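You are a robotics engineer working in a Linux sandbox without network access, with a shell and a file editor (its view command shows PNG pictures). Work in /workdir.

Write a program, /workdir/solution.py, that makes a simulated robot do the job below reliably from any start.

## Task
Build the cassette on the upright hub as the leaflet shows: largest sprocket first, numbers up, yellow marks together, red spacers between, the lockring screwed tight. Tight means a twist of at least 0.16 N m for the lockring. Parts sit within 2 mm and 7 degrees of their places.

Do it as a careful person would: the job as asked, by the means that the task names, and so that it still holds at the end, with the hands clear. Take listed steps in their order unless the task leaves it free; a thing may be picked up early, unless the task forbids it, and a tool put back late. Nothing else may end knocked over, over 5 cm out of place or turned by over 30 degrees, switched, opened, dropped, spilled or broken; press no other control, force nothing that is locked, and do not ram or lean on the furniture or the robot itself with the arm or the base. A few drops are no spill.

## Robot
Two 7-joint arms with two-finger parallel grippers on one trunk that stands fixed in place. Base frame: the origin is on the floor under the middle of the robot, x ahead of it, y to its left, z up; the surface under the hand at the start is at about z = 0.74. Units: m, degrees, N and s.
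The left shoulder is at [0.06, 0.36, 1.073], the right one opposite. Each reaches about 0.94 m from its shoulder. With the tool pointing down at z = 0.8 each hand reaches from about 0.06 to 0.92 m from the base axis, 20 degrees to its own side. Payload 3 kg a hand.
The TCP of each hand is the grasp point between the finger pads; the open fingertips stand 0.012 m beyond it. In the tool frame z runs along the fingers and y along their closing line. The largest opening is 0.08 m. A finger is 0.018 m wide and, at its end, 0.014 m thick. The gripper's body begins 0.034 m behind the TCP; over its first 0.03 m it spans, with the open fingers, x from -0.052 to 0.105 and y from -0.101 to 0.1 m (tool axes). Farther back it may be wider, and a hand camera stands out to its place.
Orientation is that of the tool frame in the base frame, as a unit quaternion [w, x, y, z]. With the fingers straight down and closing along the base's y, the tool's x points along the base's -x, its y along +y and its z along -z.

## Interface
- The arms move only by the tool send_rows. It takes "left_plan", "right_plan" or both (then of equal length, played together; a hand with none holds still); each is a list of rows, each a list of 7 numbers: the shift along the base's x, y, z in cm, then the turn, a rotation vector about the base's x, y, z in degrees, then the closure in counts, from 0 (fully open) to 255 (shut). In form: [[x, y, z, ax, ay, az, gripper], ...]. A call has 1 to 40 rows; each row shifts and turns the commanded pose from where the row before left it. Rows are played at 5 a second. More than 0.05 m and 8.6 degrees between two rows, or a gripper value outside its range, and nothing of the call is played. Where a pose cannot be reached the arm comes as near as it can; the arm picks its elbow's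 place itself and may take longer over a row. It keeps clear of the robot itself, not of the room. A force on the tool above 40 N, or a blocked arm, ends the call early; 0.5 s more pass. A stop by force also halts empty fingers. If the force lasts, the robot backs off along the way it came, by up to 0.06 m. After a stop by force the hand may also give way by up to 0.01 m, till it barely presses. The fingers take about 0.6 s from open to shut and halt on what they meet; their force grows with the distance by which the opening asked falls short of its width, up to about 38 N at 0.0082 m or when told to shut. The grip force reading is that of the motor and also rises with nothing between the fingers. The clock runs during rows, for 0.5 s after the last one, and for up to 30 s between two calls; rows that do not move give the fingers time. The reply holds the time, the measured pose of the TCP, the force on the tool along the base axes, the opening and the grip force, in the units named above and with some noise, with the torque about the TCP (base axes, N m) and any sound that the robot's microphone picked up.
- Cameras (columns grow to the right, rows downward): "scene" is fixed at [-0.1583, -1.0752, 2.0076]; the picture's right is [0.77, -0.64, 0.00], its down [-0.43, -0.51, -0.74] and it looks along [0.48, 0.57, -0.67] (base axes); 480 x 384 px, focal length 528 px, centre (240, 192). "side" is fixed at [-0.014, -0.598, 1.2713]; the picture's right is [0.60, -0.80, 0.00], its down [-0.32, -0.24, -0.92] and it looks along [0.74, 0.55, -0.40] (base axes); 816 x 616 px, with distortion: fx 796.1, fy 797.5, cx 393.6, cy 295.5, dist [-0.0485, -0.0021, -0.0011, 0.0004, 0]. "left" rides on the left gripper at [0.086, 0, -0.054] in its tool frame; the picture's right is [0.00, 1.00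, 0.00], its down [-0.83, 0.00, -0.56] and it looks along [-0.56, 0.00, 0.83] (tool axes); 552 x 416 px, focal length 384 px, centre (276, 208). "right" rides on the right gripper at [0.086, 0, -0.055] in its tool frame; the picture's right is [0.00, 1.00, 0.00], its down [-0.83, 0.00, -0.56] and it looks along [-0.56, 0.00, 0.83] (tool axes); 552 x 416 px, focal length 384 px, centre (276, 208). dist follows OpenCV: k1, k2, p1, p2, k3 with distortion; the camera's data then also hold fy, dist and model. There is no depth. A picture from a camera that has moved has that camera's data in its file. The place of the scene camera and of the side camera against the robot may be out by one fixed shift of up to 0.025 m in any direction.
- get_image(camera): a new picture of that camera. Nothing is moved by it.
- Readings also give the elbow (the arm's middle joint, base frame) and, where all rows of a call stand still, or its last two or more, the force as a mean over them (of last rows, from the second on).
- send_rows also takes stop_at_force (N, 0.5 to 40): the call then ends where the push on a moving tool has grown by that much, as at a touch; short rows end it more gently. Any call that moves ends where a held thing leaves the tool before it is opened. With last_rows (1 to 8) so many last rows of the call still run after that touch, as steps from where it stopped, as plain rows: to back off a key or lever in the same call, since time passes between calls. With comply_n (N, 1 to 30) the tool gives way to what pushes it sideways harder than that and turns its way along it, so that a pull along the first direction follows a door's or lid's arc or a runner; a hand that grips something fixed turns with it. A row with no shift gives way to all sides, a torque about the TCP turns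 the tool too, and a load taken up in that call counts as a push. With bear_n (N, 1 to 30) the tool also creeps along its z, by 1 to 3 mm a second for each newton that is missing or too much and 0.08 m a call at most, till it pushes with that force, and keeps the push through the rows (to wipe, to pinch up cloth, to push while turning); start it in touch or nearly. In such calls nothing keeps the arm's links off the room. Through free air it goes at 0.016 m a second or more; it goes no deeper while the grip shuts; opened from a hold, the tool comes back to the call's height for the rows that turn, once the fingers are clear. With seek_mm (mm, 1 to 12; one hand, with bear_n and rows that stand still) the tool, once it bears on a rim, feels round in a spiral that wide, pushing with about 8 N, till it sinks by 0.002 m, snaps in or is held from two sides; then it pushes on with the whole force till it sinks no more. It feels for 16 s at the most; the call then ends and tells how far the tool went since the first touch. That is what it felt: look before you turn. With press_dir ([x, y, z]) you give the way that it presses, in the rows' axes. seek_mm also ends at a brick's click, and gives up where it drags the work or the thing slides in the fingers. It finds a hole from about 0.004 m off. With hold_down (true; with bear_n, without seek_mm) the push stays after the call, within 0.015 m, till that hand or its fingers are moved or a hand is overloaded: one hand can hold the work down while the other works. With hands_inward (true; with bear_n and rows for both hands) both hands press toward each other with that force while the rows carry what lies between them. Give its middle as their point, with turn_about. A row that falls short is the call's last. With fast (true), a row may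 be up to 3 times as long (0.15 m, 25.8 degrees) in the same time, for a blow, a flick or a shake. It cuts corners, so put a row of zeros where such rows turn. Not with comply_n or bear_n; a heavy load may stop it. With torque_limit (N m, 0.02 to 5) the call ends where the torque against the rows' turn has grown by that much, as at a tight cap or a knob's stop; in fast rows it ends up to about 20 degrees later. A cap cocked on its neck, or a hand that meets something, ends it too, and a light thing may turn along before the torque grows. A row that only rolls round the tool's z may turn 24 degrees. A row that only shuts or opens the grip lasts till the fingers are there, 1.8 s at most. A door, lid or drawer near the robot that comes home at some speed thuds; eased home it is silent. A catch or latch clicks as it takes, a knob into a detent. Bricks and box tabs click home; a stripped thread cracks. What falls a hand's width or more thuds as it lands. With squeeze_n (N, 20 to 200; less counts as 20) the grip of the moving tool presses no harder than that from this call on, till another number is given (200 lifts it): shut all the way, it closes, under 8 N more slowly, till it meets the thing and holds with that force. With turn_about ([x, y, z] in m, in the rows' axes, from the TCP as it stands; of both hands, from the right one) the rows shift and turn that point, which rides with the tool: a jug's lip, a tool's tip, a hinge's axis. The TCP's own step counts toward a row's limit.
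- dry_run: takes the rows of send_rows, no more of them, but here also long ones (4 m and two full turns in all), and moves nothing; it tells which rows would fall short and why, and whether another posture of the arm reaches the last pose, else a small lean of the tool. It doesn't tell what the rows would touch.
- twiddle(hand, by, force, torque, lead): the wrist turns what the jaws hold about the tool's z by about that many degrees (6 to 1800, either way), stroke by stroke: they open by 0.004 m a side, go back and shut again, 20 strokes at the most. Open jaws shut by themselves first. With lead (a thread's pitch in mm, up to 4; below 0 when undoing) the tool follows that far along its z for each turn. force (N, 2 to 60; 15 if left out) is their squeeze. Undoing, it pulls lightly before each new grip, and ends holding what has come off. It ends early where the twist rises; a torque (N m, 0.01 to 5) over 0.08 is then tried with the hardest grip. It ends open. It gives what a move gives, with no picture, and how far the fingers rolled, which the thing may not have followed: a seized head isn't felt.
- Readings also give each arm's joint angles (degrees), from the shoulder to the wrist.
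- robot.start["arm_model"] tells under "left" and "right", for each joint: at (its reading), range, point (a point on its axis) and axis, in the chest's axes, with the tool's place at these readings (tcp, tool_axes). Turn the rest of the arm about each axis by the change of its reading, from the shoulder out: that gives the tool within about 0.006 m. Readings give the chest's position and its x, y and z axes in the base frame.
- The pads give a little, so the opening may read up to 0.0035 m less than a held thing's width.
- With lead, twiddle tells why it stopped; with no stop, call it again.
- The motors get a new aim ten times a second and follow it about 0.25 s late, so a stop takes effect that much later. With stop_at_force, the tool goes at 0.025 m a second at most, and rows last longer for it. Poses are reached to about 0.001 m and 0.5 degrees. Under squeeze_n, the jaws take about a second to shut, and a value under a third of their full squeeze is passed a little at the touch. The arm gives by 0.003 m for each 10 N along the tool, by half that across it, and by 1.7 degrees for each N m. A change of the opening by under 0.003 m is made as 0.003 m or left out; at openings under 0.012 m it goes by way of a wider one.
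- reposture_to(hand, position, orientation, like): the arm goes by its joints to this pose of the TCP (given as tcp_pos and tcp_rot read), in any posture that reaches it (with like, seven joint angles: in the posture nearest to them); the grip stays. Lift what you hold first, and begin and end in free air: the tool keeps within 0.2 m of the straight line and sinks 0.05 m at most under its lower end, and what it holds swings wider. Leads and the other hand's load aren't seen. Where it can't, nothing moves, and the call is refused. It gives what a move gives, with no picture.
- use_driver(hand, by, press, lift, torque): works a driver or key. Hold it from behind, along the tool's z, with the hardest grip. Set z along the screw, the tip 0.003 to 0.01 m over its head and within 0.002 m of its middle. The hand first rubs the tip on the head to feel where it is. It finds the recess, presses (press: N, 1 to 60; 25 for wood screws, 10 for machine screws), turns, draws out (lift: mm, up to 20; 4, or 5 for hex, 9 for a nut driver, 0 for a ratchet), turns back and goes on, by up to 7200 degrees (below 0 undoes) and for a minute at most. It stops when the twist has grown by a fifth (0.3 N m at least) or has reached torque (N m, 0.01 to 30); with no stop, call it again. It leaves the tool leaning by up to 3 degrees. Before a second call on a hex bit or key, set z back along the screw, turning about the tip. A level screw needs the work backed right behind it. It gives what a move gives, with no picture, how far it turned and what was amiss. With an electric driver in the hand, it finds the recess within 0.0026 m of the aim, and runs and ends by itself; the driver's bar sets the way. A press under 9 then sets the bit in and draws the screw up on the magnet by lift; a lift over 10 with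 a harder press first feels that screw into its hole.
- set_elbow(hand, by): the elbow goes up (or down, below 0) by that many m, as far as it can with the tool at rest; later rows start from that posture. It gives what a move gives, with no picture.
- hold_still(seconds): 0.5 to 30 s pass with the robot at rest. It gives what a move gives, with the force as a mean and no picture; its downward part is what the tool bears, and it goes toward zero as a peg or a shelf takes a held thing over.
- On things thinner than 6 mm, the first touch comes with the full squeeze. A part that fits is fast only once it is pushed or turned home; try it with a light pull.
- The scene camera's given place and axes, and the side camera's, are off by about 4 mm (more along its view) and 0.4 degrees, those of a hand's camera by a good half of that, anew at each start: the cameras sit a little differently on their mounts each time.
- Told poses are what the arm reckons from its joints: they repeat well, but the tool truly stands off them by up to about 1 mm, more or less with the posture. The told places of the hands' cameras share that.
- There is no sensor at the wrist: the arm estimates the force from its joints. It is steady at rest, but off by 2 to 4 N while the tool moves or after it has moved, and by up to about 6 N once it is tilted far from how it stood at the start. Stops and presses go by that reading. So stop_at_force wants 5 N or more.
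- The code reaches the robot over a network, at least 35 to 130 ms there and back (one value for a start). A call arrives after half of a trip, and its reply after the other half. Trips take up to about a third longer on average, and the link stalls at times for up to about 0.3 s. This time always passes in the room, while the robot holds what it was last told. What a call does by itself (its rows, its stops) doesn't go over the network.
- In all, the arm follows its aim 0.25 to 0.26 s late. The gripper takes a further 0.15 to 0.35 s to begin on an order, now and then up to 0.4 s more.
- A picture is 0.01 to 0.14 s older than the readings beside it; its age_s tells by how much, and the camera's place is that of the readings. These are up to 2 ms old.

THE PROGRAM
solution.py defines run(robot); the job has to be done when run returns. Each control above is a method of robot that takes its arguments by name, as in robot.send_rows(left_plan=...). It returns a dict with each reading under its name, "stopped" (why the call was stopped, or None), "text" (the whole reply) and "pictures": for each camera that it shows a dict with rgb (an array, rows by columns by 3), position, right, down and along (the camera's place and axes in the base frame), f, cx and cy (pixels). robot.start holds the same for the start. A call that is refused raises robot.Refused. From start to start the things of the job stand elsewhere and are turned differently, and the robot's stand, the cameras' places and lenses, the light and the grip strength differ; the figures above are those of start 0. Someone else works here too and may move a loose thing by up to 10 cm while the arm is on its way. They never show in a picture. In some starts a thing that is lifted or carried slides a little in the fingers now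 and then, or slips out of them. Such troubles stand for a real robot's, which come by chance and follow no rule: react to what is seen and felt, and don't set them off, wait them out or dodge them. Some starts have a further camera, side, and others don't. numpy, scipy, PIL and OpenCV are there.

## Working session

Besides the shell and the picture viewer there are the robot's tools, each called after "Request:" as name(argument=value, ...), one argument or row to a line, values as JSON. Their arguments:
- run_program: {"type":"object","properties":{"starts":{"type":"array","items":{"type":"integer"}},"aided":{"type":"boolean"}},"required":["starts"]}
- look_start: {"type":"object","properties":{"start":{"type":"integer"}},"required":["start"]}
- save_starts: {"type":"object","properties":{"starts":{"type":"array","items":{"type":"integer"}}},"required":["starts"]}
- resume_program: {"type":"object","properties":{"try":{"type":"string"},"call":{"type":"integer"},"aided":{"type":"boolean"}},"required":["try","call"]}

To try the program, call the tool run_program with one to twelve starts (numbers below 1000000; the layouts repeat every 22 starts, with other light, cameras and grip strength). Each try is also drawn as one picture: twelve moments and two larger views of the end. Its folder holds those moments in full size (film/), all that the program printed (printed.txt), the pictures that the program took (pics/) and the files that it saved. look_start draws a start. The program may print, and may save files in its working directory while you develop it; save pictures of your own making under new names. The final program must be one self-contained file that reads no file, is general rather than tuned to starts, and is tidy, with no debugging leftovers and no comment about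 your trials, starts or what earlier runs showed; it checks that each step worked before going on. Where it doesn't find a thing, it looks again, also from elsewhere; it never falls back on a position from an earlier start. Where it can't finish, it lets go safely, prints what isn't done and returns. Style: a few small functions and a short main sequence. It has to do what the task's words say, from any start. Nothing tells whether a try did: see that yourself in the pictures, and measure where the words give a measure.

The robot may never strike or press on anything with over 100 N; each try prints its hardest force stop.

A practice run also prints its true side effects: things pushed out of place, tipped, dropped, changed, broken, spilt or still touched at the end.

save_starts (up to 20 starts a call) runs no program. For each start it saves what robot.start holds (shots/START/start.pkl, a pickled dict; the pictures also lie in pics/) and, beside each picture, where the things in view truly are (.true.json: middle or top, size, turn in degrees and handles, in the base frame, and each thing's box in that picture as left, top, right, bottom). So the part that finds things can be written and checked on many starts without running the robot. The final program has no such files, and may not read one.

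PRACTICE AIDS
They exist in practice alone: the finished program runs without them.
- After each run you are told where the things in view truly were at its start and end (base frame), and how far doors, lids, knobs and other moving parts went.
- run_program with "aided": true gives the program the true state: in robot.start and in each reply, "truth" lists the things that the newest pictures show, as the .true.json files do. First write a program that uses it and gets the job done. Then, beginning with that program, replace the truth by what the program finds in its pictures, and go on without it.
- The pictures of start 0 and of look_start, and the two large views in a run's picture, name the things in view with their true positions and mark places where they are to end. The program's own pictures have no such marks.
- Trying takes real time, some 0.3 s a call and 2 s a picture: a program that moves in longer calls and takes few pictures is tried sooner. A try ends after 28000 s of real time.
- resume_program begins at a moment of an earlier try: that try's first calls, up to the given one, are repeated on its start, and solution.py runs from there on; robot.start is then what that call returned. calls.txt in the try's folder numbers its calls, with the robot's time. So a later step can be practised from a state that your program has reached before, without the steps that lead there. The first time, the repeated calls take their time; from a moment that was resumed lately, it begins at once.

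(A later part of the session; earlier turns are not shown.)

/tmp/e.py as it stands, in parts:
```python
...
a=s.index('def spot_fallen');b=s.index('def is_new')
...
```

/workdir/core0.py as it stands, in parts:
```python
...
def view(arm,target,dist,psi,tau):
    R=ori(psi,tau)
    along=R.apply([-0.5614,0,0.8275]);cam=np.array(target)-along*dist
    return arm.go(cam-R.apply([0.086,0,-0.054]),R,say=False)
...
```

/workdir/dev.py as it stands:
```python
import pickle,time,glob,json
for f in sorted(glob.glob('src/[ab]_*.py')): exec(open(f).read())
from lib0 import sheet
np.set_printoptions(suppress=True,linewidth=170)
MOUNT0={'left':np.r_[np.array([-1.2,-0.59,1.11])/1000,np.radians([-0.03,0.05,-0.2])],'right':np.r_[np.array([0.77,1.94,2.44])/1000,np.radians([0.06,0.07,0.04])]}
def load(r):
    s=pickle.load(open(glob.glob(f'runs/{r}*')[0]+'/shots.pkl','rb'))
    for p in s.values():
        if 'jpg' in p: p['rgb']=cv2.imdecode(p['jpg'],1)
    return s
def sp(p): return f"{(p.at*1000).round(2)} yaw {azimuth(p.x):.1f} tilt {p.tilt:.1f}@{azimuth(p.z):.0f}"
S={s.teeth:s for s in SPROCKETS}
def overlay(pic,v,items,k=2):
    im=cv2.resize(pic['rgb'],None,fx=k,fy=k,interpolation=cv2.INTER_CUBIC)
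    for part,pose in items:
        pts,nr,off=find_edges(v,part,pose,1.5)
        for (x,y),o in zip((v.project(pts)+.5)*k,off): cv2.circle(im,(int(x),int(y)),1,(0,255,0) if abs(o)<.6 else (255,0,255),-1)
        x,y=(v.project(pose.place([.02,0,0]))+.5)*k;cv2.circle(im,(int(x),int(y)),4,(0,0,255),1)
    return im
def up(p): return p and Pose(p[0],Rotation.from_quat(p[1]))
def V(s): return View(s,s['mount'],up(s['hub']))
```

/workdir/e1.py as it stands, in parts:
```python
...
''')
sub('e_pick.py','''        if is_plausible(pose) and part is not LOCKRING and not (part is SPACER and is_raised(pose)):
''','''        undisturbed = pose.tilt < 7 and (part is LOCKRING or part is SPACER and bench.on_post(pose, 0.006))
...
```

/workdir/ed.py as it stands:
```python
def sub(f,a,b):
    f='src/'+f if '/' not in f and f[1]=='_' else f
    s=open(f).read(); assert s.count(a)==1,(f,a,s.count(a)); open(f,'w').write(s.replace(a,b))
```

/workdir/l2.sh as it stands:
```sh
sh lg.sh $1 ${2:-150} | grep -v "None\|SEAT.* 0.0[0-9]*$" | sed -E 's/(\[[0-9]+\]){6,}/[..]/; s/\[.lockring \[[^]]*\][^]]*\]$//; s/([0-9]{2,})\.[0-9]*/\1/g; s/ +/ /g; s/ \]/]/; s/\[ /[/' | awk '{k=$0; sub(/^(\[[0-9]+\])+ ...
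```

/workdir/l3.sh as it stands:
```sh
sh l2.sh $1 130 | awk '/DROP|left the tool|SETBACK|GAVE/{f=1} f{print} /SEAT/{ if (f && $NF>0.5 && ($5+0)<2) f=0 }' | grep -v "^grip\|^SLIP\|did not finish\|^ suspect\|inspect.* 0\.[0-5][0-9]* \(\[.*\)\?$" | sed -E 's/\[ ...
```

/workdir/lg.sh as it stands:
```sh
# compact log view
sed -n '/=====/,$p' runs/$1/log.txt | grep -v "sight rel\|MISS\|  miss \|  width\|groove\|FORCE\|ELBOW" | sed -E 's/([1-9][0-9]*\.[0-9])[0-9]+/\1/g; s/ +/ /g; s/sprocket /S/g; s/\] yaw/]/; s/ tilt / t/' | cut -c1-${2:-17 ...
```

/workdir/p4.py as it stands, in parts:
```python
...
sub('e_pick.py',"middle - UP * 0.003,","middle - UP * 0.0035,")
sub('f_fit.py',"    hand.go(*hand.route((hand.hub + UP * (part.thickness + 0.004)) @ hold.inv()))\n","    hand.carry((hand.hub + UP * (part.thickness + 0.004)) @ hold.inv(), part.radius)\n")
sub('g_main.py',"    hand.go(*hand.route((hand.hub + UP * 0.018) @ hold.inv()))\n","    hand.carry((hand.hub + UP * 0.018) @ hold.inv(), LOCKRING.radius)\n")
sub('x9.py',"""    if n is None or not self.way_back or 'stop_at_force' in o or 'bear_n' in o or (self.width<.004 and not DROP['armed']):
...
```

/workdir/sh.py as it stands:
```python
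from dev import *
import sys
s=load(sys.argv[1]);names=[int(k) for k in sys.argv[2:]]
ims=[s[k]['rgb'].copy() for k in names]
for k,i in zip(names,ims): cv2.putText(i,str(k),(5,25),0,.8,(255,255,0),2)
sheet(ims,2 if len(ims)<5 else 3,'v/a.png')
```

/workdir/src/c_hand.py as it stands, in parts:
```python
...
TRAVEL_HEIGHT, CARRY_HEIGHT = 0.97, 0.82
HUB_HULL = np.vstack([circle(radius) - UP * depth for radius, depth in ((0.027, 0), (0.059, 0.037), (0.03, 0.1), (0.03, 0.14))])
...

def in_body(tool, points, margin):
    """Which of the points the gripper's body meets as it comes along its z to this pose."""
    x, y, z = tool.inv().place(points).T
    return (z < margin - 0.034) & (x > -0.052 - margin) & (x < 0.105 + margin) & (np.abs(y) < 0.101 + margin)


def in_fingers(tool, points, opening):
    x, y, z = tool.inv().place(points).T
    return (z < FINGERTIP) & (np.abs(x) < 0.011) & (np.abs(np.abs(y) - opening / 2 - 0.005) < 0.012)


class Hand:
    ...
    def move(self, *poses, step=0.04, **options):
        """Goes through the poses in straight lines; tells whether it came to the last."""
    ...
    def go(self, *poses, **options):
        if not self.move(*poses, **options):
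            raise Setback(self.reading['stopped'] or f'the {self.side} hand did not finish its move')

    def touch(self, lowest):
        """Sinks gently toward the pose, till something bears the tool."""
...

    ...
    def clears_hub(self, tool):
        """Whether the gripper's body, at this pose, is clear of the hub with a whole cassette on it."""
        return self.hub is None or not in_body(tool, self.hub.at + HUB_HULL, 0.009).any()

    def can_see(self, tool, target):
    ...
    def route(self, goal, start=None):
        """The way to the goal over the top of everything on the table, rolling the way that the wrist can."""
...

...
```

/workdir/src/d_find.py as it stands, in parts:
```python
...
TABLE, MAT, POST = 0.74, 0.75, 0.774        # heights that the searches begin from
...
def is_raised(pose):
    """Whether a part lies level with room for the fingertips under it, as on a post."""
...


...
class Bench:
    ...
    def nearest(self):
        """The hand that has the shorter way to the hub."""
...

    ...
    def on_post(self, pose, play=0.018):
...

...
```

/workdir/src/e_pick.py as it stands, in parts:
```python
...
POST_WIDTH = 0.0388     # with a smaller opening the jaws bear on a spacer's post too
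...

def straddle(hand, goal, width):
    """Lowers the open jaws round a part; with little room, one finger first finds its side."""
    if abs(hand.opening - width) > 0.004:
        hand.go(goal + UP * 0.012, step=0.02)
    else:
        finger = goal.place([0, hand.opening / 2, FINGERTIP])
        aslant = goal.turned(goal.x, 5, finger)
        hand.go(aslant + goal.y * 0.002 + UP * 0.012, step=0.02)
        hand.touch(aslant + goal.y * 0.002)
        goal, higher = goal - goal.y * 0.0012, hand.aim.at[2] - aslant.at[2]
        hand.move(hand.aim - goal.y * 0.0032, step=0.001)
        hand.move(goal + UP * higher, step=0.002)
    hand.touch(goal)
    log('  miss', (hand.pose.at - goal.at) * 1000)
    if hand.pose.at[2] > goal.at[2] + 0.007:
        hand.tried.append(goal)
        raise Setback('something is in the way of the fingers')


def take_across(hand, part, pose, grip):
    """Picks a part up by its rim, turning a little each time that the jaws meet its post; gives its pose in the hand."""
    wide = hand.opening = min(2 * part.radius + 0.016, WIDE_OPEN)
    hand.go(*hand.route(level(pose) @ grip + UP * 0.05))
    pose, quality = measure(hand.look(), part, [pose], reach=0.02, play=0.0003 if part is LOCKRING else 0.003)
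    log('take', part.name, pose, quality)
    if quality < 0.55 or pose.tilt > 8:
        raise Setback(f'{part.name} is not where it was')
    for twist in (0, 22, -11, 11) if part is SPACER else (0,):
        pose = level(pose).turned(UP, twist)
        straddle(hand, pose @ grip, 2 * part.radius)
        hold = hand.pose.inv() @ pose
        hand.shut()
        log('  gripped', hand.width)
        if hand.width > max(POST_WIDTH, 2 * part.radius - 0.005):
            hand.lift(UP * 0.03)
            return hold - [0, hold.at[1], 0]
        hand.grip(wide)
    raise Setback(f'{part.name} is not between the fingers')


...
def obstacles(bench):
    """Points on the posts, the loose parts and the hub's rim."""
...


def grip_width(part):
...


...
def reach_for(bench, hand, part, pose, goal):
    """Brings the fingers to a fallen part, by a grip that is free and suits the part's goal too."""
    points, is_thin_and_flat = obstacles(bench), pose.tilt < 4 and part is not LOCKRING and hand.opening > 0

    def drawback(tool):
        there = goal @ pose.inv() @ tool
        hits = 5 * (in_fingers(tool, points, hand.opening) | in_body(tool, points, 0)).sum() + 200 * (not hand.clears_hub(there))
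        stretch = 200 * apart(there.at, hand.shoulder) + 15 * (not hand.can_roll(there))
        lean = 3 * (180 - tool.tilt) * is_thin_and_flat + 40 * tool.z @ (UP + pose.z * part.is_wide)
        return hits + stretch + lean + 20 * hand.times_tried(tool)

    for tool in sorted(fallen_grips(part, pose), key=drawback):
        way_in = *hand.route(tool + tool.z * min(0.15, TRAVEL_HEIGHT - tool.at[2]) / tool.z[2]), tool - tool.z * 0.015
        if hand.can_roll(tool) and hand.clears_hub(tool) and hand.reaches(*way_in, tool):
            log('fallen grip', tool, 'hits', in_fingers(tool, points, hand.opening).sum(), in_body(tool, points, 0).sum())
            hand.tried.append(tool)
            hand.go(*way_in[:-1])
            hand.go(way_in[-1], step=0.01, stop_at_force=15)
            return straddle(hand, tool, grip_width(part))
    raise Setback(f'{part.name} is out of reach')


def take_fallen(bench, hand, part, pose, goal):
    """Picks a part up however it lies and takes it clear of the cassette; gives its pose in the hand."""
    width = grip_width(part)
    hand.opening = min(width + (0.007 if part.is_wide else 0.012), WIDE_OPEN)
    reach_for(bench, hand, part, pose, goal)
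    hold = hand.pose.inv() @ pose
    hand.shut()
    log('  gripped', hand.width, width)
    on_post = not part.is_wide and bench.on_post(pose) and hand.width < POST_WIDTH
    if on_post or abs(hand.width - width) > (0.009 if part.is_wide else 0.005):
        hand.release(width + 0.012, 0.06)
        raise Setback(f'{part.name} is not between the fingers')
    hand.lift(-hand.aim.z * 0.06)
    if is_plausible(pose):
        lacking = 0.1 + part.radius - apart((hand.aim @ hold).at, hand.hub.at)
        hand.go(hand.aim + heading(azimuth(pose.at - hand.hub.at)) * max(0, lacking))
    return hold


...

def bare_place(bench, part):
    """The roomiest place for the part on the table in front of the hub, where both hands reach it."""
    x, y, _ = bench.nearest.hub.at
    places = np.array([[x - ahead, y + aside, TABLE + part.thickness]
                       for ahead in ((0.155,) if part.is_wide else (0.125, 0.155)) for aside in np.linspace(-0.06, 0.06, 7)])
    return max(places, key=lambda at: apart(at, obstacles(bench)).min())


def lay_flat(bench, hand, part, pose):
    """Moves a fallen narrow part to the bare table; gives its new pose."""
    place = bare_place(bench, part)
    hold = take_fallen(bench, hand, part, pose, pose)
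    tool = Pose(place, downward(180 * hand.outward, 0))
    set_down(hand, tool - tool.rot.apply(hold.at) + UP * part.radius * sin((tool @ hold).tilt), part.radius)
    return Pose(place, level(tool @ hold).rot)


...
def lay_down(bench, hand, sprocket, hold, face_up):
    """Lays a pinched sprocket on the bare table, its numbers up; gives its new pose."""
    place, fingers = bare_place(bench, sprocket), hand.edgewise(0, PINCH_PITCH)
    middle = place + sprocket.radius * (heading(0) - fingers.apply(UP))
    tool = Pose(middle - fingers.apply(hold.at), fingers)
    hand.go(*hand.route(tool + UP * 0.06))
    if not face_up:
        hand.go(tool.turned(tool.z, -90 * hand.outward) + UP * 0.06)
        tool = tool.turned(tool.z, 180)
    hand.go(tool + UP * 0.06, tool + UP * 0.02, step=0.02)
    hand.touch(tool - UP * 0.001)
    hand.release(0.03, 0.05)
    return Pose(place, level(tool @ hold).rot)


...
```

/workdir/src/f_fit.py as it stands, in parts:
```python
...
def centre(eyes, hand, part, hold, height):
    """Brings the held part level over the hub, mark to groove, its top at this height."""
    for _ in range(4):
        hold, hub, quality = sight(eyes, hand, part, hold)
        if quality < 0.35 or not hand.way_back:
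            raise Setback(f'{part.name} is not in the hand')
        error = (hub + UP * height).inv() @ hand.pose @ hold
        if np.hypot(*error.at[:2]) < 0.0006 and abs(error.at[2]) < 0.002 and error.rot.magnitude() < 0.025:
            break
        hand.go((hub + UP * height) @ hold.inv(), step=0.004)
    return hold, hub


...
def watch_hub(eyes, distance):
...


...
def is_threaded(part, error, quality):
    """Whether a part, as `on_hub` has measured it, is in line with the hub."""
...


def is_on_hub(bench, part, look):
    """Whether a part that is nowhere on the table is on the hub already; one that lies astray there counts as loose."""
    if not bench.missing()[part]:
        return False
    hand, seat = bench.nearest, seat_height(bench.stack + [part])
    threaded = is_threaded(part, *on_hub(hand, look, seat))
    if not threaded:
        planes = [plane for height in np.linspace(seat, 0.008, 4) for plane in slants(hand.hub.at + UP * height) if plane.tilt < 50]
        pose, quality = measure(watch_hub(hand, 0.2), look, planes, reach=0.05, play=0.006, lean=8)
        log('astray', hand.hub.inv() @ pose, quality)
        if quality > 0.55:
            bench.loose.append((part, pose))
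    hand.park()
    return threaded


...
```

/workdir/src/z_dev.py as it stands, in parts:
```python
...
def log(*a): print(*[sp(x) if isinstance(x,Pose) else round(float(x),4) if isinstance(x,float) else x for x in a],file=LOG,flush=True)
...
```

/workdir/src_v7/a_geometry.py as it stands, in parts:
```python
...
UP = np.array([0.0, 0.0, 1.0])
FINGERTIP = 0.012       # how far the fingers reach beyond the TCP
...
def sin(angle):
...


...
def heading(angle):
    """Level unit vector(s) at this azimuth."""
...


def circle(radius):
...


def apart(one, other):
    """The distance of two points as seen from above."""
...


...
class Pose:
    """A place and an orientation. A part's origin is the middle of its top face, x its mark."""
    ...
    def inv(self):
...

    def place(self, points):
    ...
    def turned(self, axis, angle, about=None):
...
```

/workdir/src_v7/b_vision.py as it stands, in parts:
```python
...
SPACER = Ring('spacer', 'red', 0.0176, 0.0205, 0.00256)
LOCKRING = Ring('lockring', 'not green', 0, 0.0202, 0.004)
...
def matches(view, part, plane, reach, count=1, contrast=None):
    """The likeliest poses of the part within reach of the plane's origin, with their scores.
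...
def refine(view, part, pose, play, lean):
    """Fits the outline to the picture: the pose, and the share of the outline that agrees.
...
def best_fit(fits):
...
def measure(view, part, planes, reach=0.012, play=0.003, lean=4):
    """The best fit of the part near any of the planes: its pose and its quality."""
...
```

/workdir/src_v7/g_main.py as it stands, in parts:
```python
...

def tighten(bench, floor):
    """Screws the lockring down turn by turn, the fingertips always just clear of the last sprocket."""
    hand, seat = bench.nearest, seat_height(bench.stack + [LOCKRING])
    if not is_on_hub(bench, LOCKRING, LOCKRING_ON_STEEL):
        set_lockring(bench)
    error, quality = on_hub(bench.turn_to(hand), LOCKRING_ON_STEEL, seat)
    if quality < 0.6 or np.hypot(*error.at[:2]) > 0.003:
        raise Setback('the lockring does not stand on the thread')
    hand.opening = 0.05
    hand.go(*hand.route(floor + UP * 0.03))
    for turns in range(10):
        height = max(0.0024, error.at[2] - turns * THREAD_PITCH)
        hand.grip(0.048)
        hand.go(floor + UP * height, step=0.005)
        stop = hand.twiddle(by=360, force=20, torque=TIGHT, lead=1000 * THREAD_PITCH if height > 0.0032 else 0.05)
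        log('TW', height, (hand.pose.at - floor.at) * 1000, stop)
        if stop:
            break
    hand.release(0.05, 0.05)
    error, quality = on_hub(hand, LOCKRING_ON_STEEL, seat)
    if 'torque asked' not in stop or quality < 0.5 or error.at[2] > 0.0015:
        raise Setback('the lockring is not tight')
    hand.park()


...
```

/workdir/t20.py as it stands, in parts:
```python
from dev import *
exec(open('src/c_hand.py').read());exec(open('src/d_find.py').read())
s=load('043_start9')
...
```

View /workdir/v/a.png

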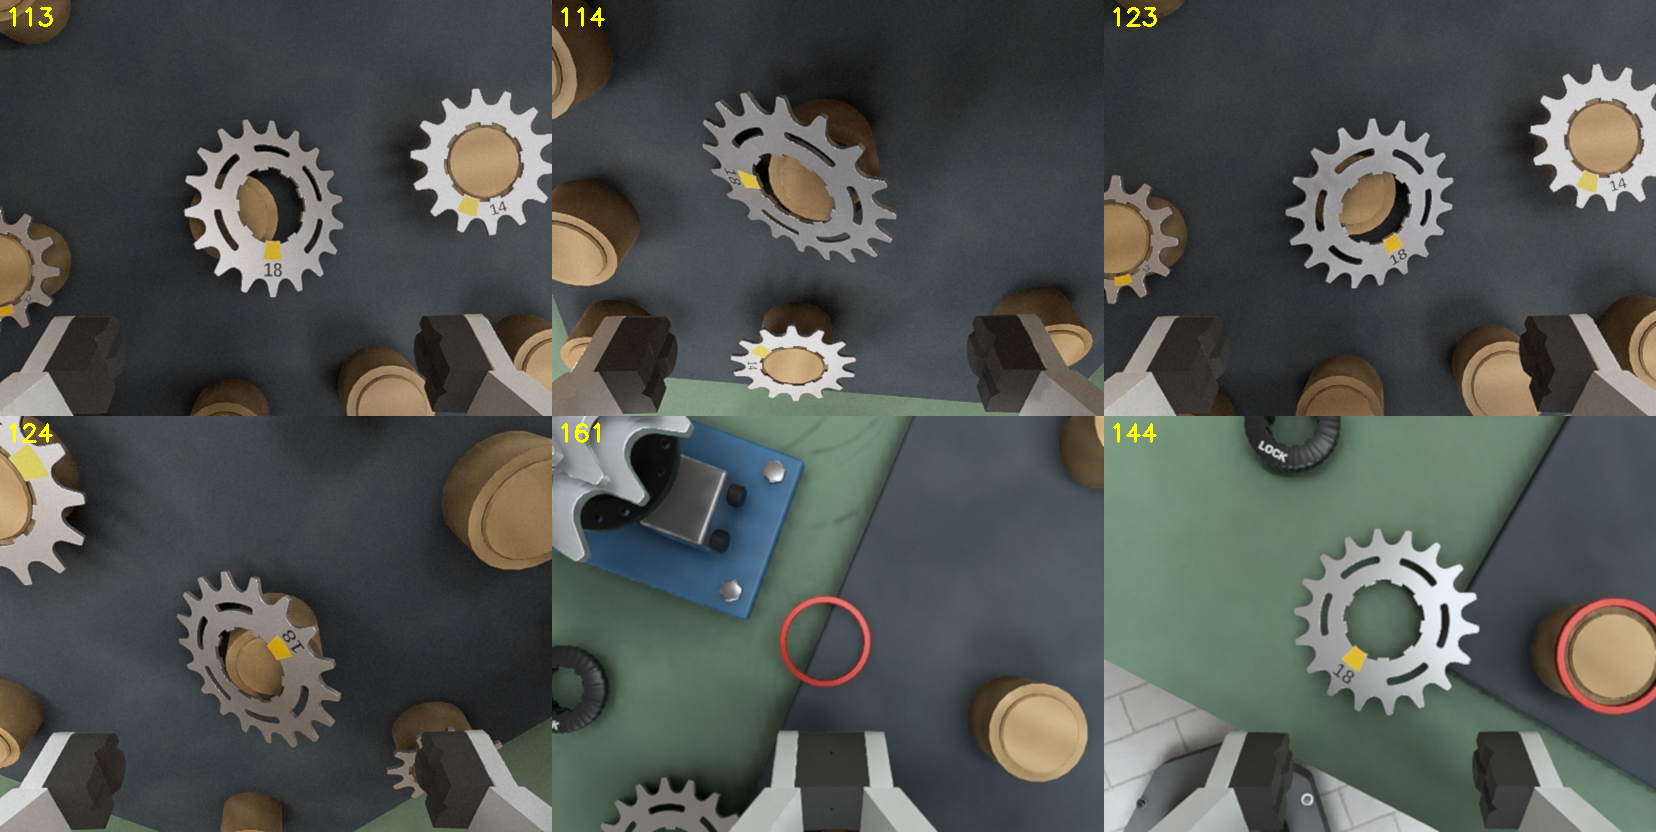

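```bash
cd /workdir; python - <<'E'
import cv2,glob,numpy as np
fs=['start0/pics/000_side.png','start0/pics/000_scene.png','runs/047_start10/film/00_0s.png','runs/047_start10/film/07_1366s.png']
ims=[cv2.imread(f) for f in fs];print([i.shape for i in ims])
ims=[cv2.resize(i,(816,616)) for i in ims]
cv2.imwrite('v/a.png',np.vstack([np.hstack(ims[:2]),np.hstack(ims[2:])]))
E
```

```text
[(616, 816, 3), (384, 480, 3), (400, 640, 3), (400, 640, 3)]
```

View /workdir/v/a.png

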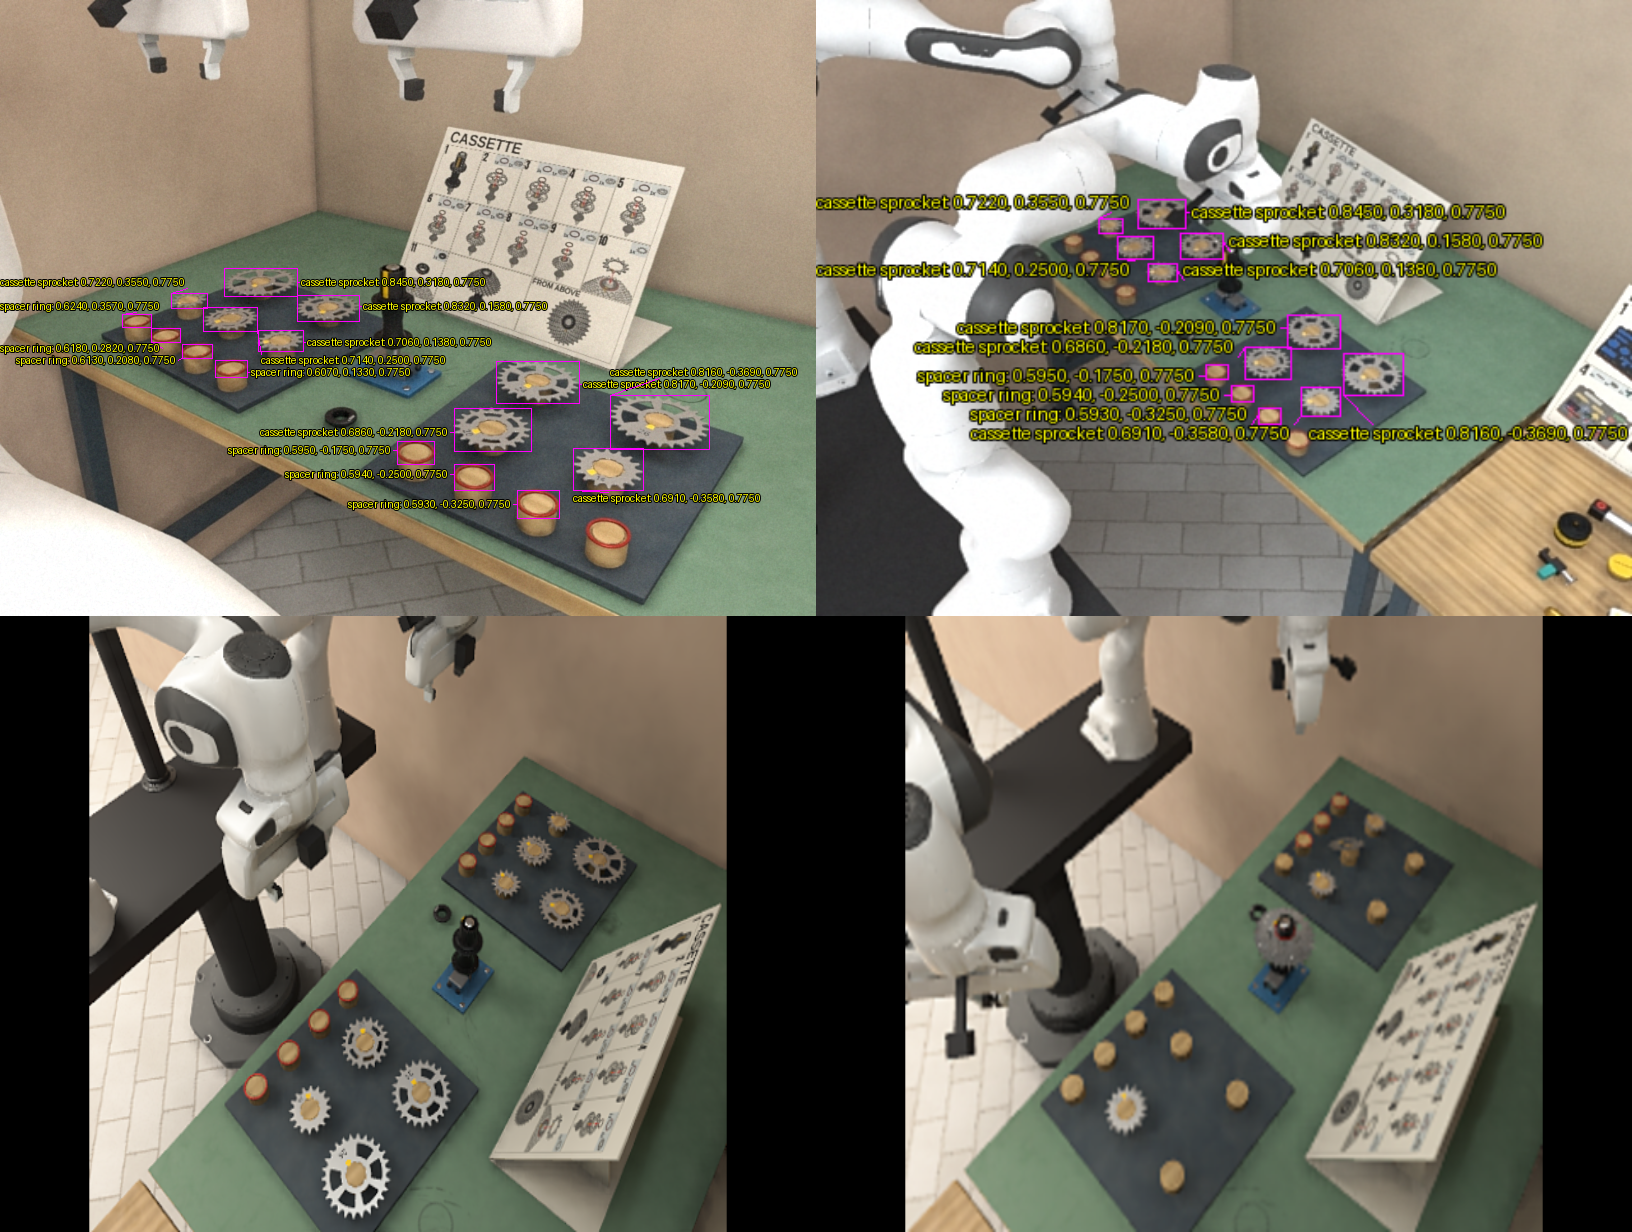

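```bash
cd /workdir; cat > st.py <<'E'
import re,glob,sys,collections,numpy as np
D=collections.defaultdict(list)
for f in sum([glob.glob(f'runs/{r}_*/log.txt') for r in sys.argv[1:]],[]):
    cur=''
    for l in open(f):
        l=re.sub(r'^(\[\d+\])+','',l).strip();t=f.split('/')[1]
        if l.startswith('====='): cur=re.match(r'===== (\D+\d*?) \[',l)[1]
        m=re.match(r'(SEAT|take|inspect) ([a-z]+ ?\d*) \[.*?(?:tilt \S+ -?\d+|@-?\d+) ([\d.]+)',l)
        if m: D[m[1]+' '+m[2]].append((float(m[3]),t))
        m=re.match(r'sight rel .* ([\d.]+) moved',l)
        if m: D['sight '+cur].append((float(m[1]),t))
        m=re.match(r'axle .* ([\d.]+)$',l)
        if m and 'None' not in l: D['axle'].append((float(m[1]),t))
for k in sorted(D):
    v=sorted(D[k]);print(f'{k:22}',len(v),[round(a,2) for a,_ in v[:4]],'med',round(v[len(v)//2][0],2),v[0][1])
E
python st.py 042 048
```

```text
SEAT lockring          35 [0.31, 0.73, 0.73, 0.77] med 0.87 042_start24
SEAT spacer            98 [0.83, 0.84, 0.85, 0.86] med 0.95 042_start29
SEAT sprocket 12       14 [0.65, 0.68, 0.71, 0.72] med 0.85 042_start27
SEAT sprocket 14       14 [0.42, 0.43, 0.63, 0.72] med 0.85 042_start22
SEAT sprocket 16       16 [0.29, 0.45, 0.61, 0.73] med 0.84 042_start27
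SEAT sprocket 18       13 [0.62, 0.73, 0.74, 0.81] med 0.85 048_start32
SEAT sprocket 20       24 [0.67, 0.76, 0.81, 0.82] med 0.89 048_start32
SEAT sprocket 22       12 [0.68, 0.74, 0.78, 0.82] med 0.85 048_start32
SEAT sprocket 24       12 [0.71, 0.73, 0.76, 0.82] med 0.84 048_start32
SEAT sprocket 26       13 [0.48, 0.78, 0.79, 0.79] med 0.85 042_start26
SEAT sprocket 28       12 [0.98, 0.99, 0.99, 0.99] med 1.0 042_start25
axle                   113 [0.77, 0.83, 0.85, 0.87] med 0.98 042_start24
inspect sprocket 12    4 [1.0, 1.0, 1.0, 1.0] med 1.0 048_start32
inspect sprocket 14    4 [1.0, 1.0, 1.0, 1.0] med 1.0 048_start32
inspect sprocket 16    4 [1.0, 1.0, 1.0, 1.0] med 1.0 048_start32
inspect sprocket 18    4 [1.0, 1.0, 1.0, 1.0] med 1.0 048_start32
inspect sprocket 20    25 [0.99, 1.0, 1.0, 1.0] med 1.0 042_start27
inspect sprocket 22    25 [0.99, 0.99, 0.99, 0.99] med 1.0 048_start35
inspect sprocket 24    24 [0.99, 0.99, 1.0, 1.0] med 1.0 042_start26
inspect sprocket 26    30 [0.99, 1.0, 1.0, 1.0] med 1.0 048_start34
inspect sprocket 28    24 [0.99, 1.0, 1.0, 1.0] med 1.0 048_start32
sight spacer           272 [0.4, 0.42, 0.42, 0.43] med 0.61 042_start24
sight sprocket 12      41 [0.63, 0.65, 0.68, 0.7] med 0.77 048_start35
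sight sprocket 14      36 [0.28, 0.54, 0.6, 0.64] med 0.78 042_start22
sight sprocket 16      48 [0.24, 0.62, 0.62, 0.63] med 0.76 042_start29
sight sprocket 18      37 [0.63, 0.7, 0.71, 0.72] med 0.76 042_start26
sight sprocket 20      30 [0.74, 0.76, 0.76, 0.77] med 0.84 042_start28
sight sprocket 22      31 [0.75, 0.75, 0.77, 0.77] med 0.85 042_start25
sight sprocket 24      32 [0.8, 0.8, 0.8, 0.81] med 0.83 042_start26
sight sprocket 26      28 [0.79, 0.82, 0.83, 0.84] med 0.87 048_start35
sight sprocket 28      33 [0.89, 0.89, 0.9, 0.9] med 0.92 042_start24
take lockring          13 [0.08, 0.6, 0.6, 0.65] med 0.7 042_start24
take spacer            96 [0.66, 0.68, 0.68, 0.69] med 0.8 042_start28
take sprocket 12       12 [1.0, 1.0, 1.0, 1.0] med 1.0 042_start22
take sprocket 14       14 [1.0, 1.0, 1.0, 1.0] med 1.0 042_start22
take sprocket 16       13 [1.0, 1.0, 1.0, 1.0] med 1.0 042_start22
take sprocket 18       12 [1.0, 1.0, 1.0, 1.0] med 1.0 042_start22
```

```bash
cd /workdir; for r in 042_start22 042_start27 042_start26; do sh lg.sh $r 100 | grep -A5 "SEAT S.* 0\.[2-4][0-9]*$" | grep "SEAT\|pressed"; echo; done; cat runs/04[28]*/log.txt | grep pressed | awk '{printf "%.1f ",$2}'; grep -h "^calib\|\]calib" runs/04[28]*/log.txt | sed 's/.*calibrate//' | awk -F'[][]' '{print $1,$6}' | tr '\n' ';'
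```

```text
[124]SEAT S14 [-1.9 0.46 6.3] -11.6 t13.8 170 0.42

[108]SEAT S16 [ 4.5 -2.3 13.2] 0.3 t1.5 -103 0.29
 pressed 8.4
[109]SEAT S16 [ 0.41 -0.07 6.2] -0.0 t14.9 -13 0.92
 pressed 9.8
[110]SEAT S16 [0.13 0.15 0.35] 0.6 t0.2 6 0.79

[65]SEAT S26 [-2.9 -0.44 4.6] -7.7 t7.9 -170 0.48

0.3 0.2 -0.6 1.3 -0.9 -0.1 -0.3 0.4 0.4 -0.5 14.2 -1.0 0.8 0.6 -0.4 8.5 9.9 1.5 -0.6 0.4 0.5 0.4 0.4 -0.4 -0.2 0.7 0.9 0.2 -0.1 0.5 10.7 0.5  left 8  0.27 0.92; right 9  0.19 0.6 ; left 8  0.31 0.86; right 8  0.25 0.67; left 8  0.14 0.4 ; right 9  0.19 0.57; left 9  0.22 0.68; right 8  0.15 0.43; left 8  0.14 0.41; right 9  0.19 0.51; left 9  0.23 0.73; right 8  0.21 0.59; left 9  0.21 0.64; right 8  0.23 0.59; left 9  0.26 0.62; right 9  0.18 0.64; left 8  0.25 0.75; right 8  0.2  0.55; left 8  0.29 0.97; right 8  0.13 0.4 ; left 9  0.24 0.84; right 8  0.29 0.73; left 8  0.22 0.64; right 9  0.18 0.52;
```

```bash
cd /workdir; sh l3.sh 049_start13 | grep -B3 -A8 "DROP" | tail -32 | head -24; python sh.py 049_start13 273 274
```

```text
[162]inspect S16 [758 -126 752] 170 t1.1@174 1.0 [83]
fallen grip [758 -125 760] -96 t172@84 hits 0 0
[163]inspect S16 [758 -126 753] 170 t1.7@151 1.0 [92]
fallen grip [758 -124 761] -97 t172@83 hits 0 0
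--
 gripped 0.0686
 reached [-0.04 -0.26 -6.9] 0.0 t0.0@97 release -0.0124
[181]SEAT S16 [-0.02 -0.3 0.36] 0.2 t0.2 -41 0.82
DROP left [766 -13 916] 126 t177@-52
[193][194][195]survey missing [] ['S14 [813 64 758] 169 t7.7@63', 'lockring [613 -36 748] yaw -0.1 t
===== S14 [813 64 758] 169 t7.7@63
[196]inspect S14 [808 56 747] 168 t8.4@64 0.9427 [78]
fallen grip [808 56 756] 86 t148@-94 hits 0 68
 gripped 0.0608 0.0619
 set down [0.4 -0.69 -5.7]
[197]inspect S14 [642 45 742] -95 t0.4@117 1.0 [83]
[198]take S14 [641 43 741] -95 t0.1@-38 1.0
 gripped 0.0607
 reached [0.21 0.16 -6.3] 0.1 t0.6@-95 release -0.0083
[201]SEAT S14 [0.15 0.17 0.22] -0.3 t0.4 -64 0.88
DROP right [768 -16 914] 0.5 t179@-180
[208][209][210]survey missing ['spacer'] 
[211]SEAT spacer [-0.5 -0.12 -0.73] -0.3 t1.2 -171 0.99
DROP left [767 -14 916] -13 t177@-18
```

View /workdir/v/a.png

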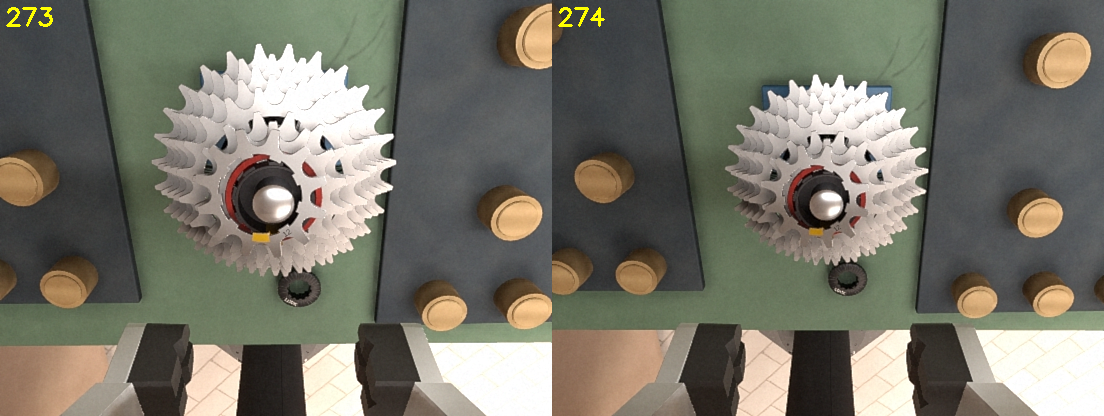

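```bash
cd /workdir; cat > t21.py <<'E'
from dev import *
def slants(at):
    return [Pose(at)] + [Pose(at).turned(heading(side), tilt) for tilt in (12, 20, 27, 34, 45, 55, 65) for side in np.arange(0, 360, 7 / sin(tilt))]
def test(run,k,part,seat):
    s=load(run)[k];v=V(s);hub=v.hub;v.hub=None
    for name,planes,reach in (('old',[p for h in np.linspace(seat,.008,4) for p in slants(hub.at+UP*h) if p.tilt<50],.05),
                     ('near',[p for h in (-.004,0,.004) for p in slants(hub.at+UP*h) if p.tilt<25],.011)):
        t=time.time()
        found=sorted((matches(v,part,p,reach)[0] for p in planes),key=lambda m:-m[0])
        fits=[refine(v,part,p,.006,8) for _,p in found[:40]]
        b=int(np.argmax([q for _,q in fits]))
        print(run,k,name,len(planes),'top3',np.round([q for _,q in fits[:3]],2),'best',b,round(fits[b][1],2),sp(hub.inv()@fits[b][0]),round(time.time()-t,1))
test('049_start13',273,S[12],-.006);test('049_start13',274,S[12],-.006)
test('049_start13',114,S[18],-.015);test('049_start13',115,S[18],-.015)
E
python t21.py
```

```text
049_start13 273 old 480 top3 [0.35 0.3  0.27] best 19 0.42 [-12.09  37.01 -23.46] yaw -171.2 tilt 37.6@114 6.2
049_start13 273 near 90 top3 [0.76 0.74 0.75] best 7 0.77 [-3.01 -5.54 -1.27] yaw 0.7 tilt 10.7@-123 0.9
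049_start13 274 old 480 top3 [0.25 0.35 0.33] best 33 0.41 [ 7.11 28.71 -7.32] yaw -178.4 tilt 28.3@75 4.9
049_start13 274 near 90 top3 [0.72 0.72 0.72] best 12 0.73 [-3.07 -5.49 -1.3 ] yaw 0.8 tilt 10.5@-123 0.6
049_start13 114 old 480 top3 [0.32 0.26 0.25] best 12 0.35 [ -3.72  27.88 -24.89] yaw 177.1 tilt 34.4@110 8.3
049_start13 114 near 90 top3 [0.22 0.26 0.26] best 34 0.54 [ 2.25  1.18 -9.55] yaw 7.1 tilt 11.9@15 1.0
049_start13 115 old 480 top3 [0.32 0.35 0.34] best 28 0.45 [-35.53   4.8   -6.05] yaw 174.5 tilt 51.4@173 11.1
049_start13 115 near 90 top3 [0.33 0.28 0.51] best 35 0.58 [ 0.79 -1.06 -6.3 ] yaw 171.0 tilt 12.0@-14 1.1
```

```bash
cd /workdir; python - <<'E'
from ed import sub
sub('g_main.py',"    if quality < 0.6 or np.hypot(*error.at[:2]) > 0.003:\n","    if not is_threaded(LOCKRING, error, quality):\n") if 'def tighten' in open('src/g_main.py').read() else None
sub('f_fit.py',"""        planes = [plane for height in np.linspace(seat, 0.008, 4) for plane in slants(hand.hub.at + UP * height) if plane.tilt < 50]
        pose, quality = measure(watch_hub(hand, 0.2), look, planes, reach=0.05, play=0.006, lean=8)
""","""        view = watch_hub(hand, 0.2)
        planes = [plane for height in np.linspace(seat, 0.008, 4) for plane in slants(hand.hub.at + UP * height)]
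        pose, quality = best_fit(measure(view, look, [plane for plane in planes if plane.tilt < steepest], reach, play=0.006, lean=8)
                                 for steepest, reach in ((25, 0.011), (50, 0.05)))
""")
sub('f_fit.py',"if quality > 0.55:\n            bench.loose","if quality > 0.6:\n            bench.loose")
sub('f_fit.py',"quality < 0.35 or not hand.way_back","quality < 0.3 or not hand.way_back")
sub('e_pick.py',"if quality < 0.55 or pose.tilt > 8:","if quality < 0.4 or pose.tilt > 8:")
sub('e_pick.py',"""    for twist in (0, 22, -11, 11) if part is SPACER else (0,):""","""    may_meet_post = part is SPACER and is_raised(pose)
    for twist in (0, 22, -11, 11) if may_meet_post else (0,):""")
sub('e_pick.py',"if hand.width > max(POST_WIDTH, 2 * part.radius - 0.005):","if hand.width > (POST_WIDTH if may_meet_post else 2 * part.radius - 0.005):")
sub('e_pick.py',"on_post = not part.is_wide and bench.on_post(pose) and hand.width < POST_WIDTH","on_post = part is SPACER and bench.on_post(pose) and hand.width < POST_WIDTH")
sub('e_pick.py',"def straddle(hand, goal, width):","def straddle(hand, goal, width, tilt=0):")
sub('e_pick.py',"""        finger = goal.place([0, hand.opening / 2, FINGERTIP])
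        aslant = goal.turned(goal.x, 5, finger)
        hand.go(aslant + goal.y * 0.002 + UP * 0.012, step=0.02)
        hand.touch(aslant + goal.y * 0.002)
        goal, higher = goal - goal.y * 0.0012, hand.aim.at[2] - aslant.at[2]
        hand.move(hand.aim - goal.y * 0.0032, step=0.001)
""","""        finger, aside = goal.place([0, hand.opening / 2, FINGERTIP]), goal.y * (0.002 + 0.004 * sin(tilt))
        aslant = goal.turned(goal.x, 5 + min(tilt / 4, 8), finger)
        hand.go(aslant + aside + UP * (0.012 + 0.02 * sin(tilt)), step=0.02)
        hand.touch(aslant + aside)
        goal, higher = goal - goal.y * 0.0012, hand.aim.at[2] - aslant.at[2]
        hand.move(hand.aim - aside - goal.y * 0.0012, step=0.001)
""")
sub('e_pick.py',"return straddle(hand, tool, grip_width(part))","return straddle(hand, tool, grip_width(part), pose.tilt)")
sub('e_pick.py',"""    way_in = *hand.route(tool + tool.z * min(0.15, TRAVEL_HEIGHT - tool.at[2]) / tool.z[2]), tool - tool.z * 0.015""","""    way_in = *hand.route(tool + tool.z * min(0.15, TRAVEL_HEIGHT - tool.at[2]) / tool.z[2]), tool - tool.z * 0.03""")
sub('e_pick.py',"(in_fingers(tool, points, hand.opening) | in_body(tool, points, 0))","(in_fingers(tool, points, hand.opening) | in_body(tool, points))")
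sub('e_pick.py',"in_body(tool, points, 0).sum()","in_body(tool, points).sum()")
sub('c_hand.py','''def in_body(tool, points, margin):
    """Which of the points the gripper's body meets as it comes along its z to this pose."""
    x, y, z = tool.inv().place(points).T
    return (z < margin - 0.034) & (x > -0.052 - margin) & (x < 0.105 + margin) & (np.abs(y) < 0.101 + margin)
''','''def in_body(tool, points):
    """Which of the points the palm or the camera meets as the tool comes along its z to this pose."""
    x, y, z = tool.inv().place(points).T
    return (z < -0.032) & ((np.abs(x) < 0.035) & (np.abs(y) < 0.101) | (x > -0.052) & (x < 0.105) & (np.abs(y) < 0.028))
''')
sub('c_hand.py','''        """Whether the gripper's body, at this pose, is clear of the hub with a whole cassette on it."""
        return self.hub is None or not in_body(tool, self.hub.at + HUB_HULL, 0.009).any()
''','''        """Whether a roomy box round the gripper's body, at this pose, is clear of the hub with a whole cassette on it."""
        if self.hub is None:
            return True
        x, y, z = tool.inv().place(self.hub.at + HUB_HULL).T
        return not np.any((z < -0.025) & (x > -0.061) & (x < 0.114) & (np.abs(y) < 0.11))
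''')
sub('e_pick.py','''def bare_place(bench, part):
    """The roomiest place for the part on the table in front of the hub, where both hands reach it."""
    x, y, _ = bench.nearest.hub.at
    places = np.array([[x - ahead, y + aside, TABLE + part.thickness]
                       for ahead in ((0.155,) if part.is_wide else (0.125, 0.155)) for aside in np.linspace(-0.06, 0.06, 7)])
    return max(places, key=lambda at: apart(at, obstacles(bench)).min())
''','''def bare_place(bench, part, taken):
    """The place for the part on the table in front of the hub that is farthest from the taken points."""
    x, y, _ = bench.nearest.hub.at
    rows, half = ((0.155,), 0.06) if part.is_wide else ((0.125, 0.155), 0.085 - part.radius)
    places = np.array([[x - ahead, y + aside, TABLE + part.thickness] for ahead in rows for aside in np.linspace(-half, half, 7)])
    return max(places, key=lambda at: apart(at, taken).min())
''')
sub('e_pick.py',"    place = bare_place(bench, part)\n","    place = bare_place(bench, part, np.vstack([obstacles(bench), pose.place(circle(0.01))]))\n")
sub('e_pick.py',"bare_place(bench, sprocket), hand","bare_place(bench, sprocket, obstacles(bench)), hand")
E
grep -n "is_threaded" src/*.py
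cat > t21.py <<'E'
from dev import *
def test(run,k,part,seat):
    s=load(run)[k];view=V(s);hub=view.hub
    planes = [plane for height in np.linspace(seat, 0.008, 4) for plane in slants(hub.at + UP * height)]
    for steepest, reach in ((25, 0.011), (50, 0.05)):
        p,q=measure(view, part, [plane for plane in planes if plane.tilt < steepest], reach, play=0.006, lean=8);print(k,round(q,2),sp(hub.inv()@p))
test('049_start13',274,S[12],-.006);test('049_start13',115,S[18],-.015);test('049_start13',125,S[18],-.015)
E
python t21.py; python mk.py x11.py
```

```text
src/f_fit.py:145:def is_threaded(part, error, quality):
src/f_fit.py:156:    threaded = is_threaded(part, *on_hub(hand, look, seat))
src/g_main.py:33:    if not is_threaded(LOCKRING, error, quality):
274 0.72 [-3.   -5.5  -1.47] yaw 0.8 tilt 10.6@-123
274 0.35 [-5.27 31.44 -6.19] yaw -176.7 tilt 28.4@81
115 0.52 [ 0.91 -1.42 -6.68] yaw 12.2 tilt 12.6@-17
115 0.38 [ -3.29  28.9  -22.44] yaw 178.5 tilt 36.6@107
125 0.54 [ 1.15 -1.57 -7.29] yaw 172.3 tilt 12.8@-20
125 0.33 [-13.74  23.59 -33.52] yaw -175.8 tilt 34.6@145
```

```bash
cd /workdir; python - <<'E'
from ed import sub
sub('e_pick.py',"""    may_meet_post = part is SPACER and is_raised(pose)
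    for twist in (0, 22, -11, 11) if may_meet_post else (0,):""","""    for twist in (0, 22, -11, 11) if part is SPACER else (0,):""")
sub('e_pick.py',"(POST_WIDTH if may_meet_post else","(POST_WIDTH if part is SPACER else")
E
sed -i '$d' x11.py; echo 'SEED=5;WHICH=(10,11,12,14,15,16,17);RANGE={True:(2,16),False:(4,24)}' >> x11.py; python mk.py x11.py; rm -rf src_v7; cp -r src src_v7
```

```text
(no output)
```

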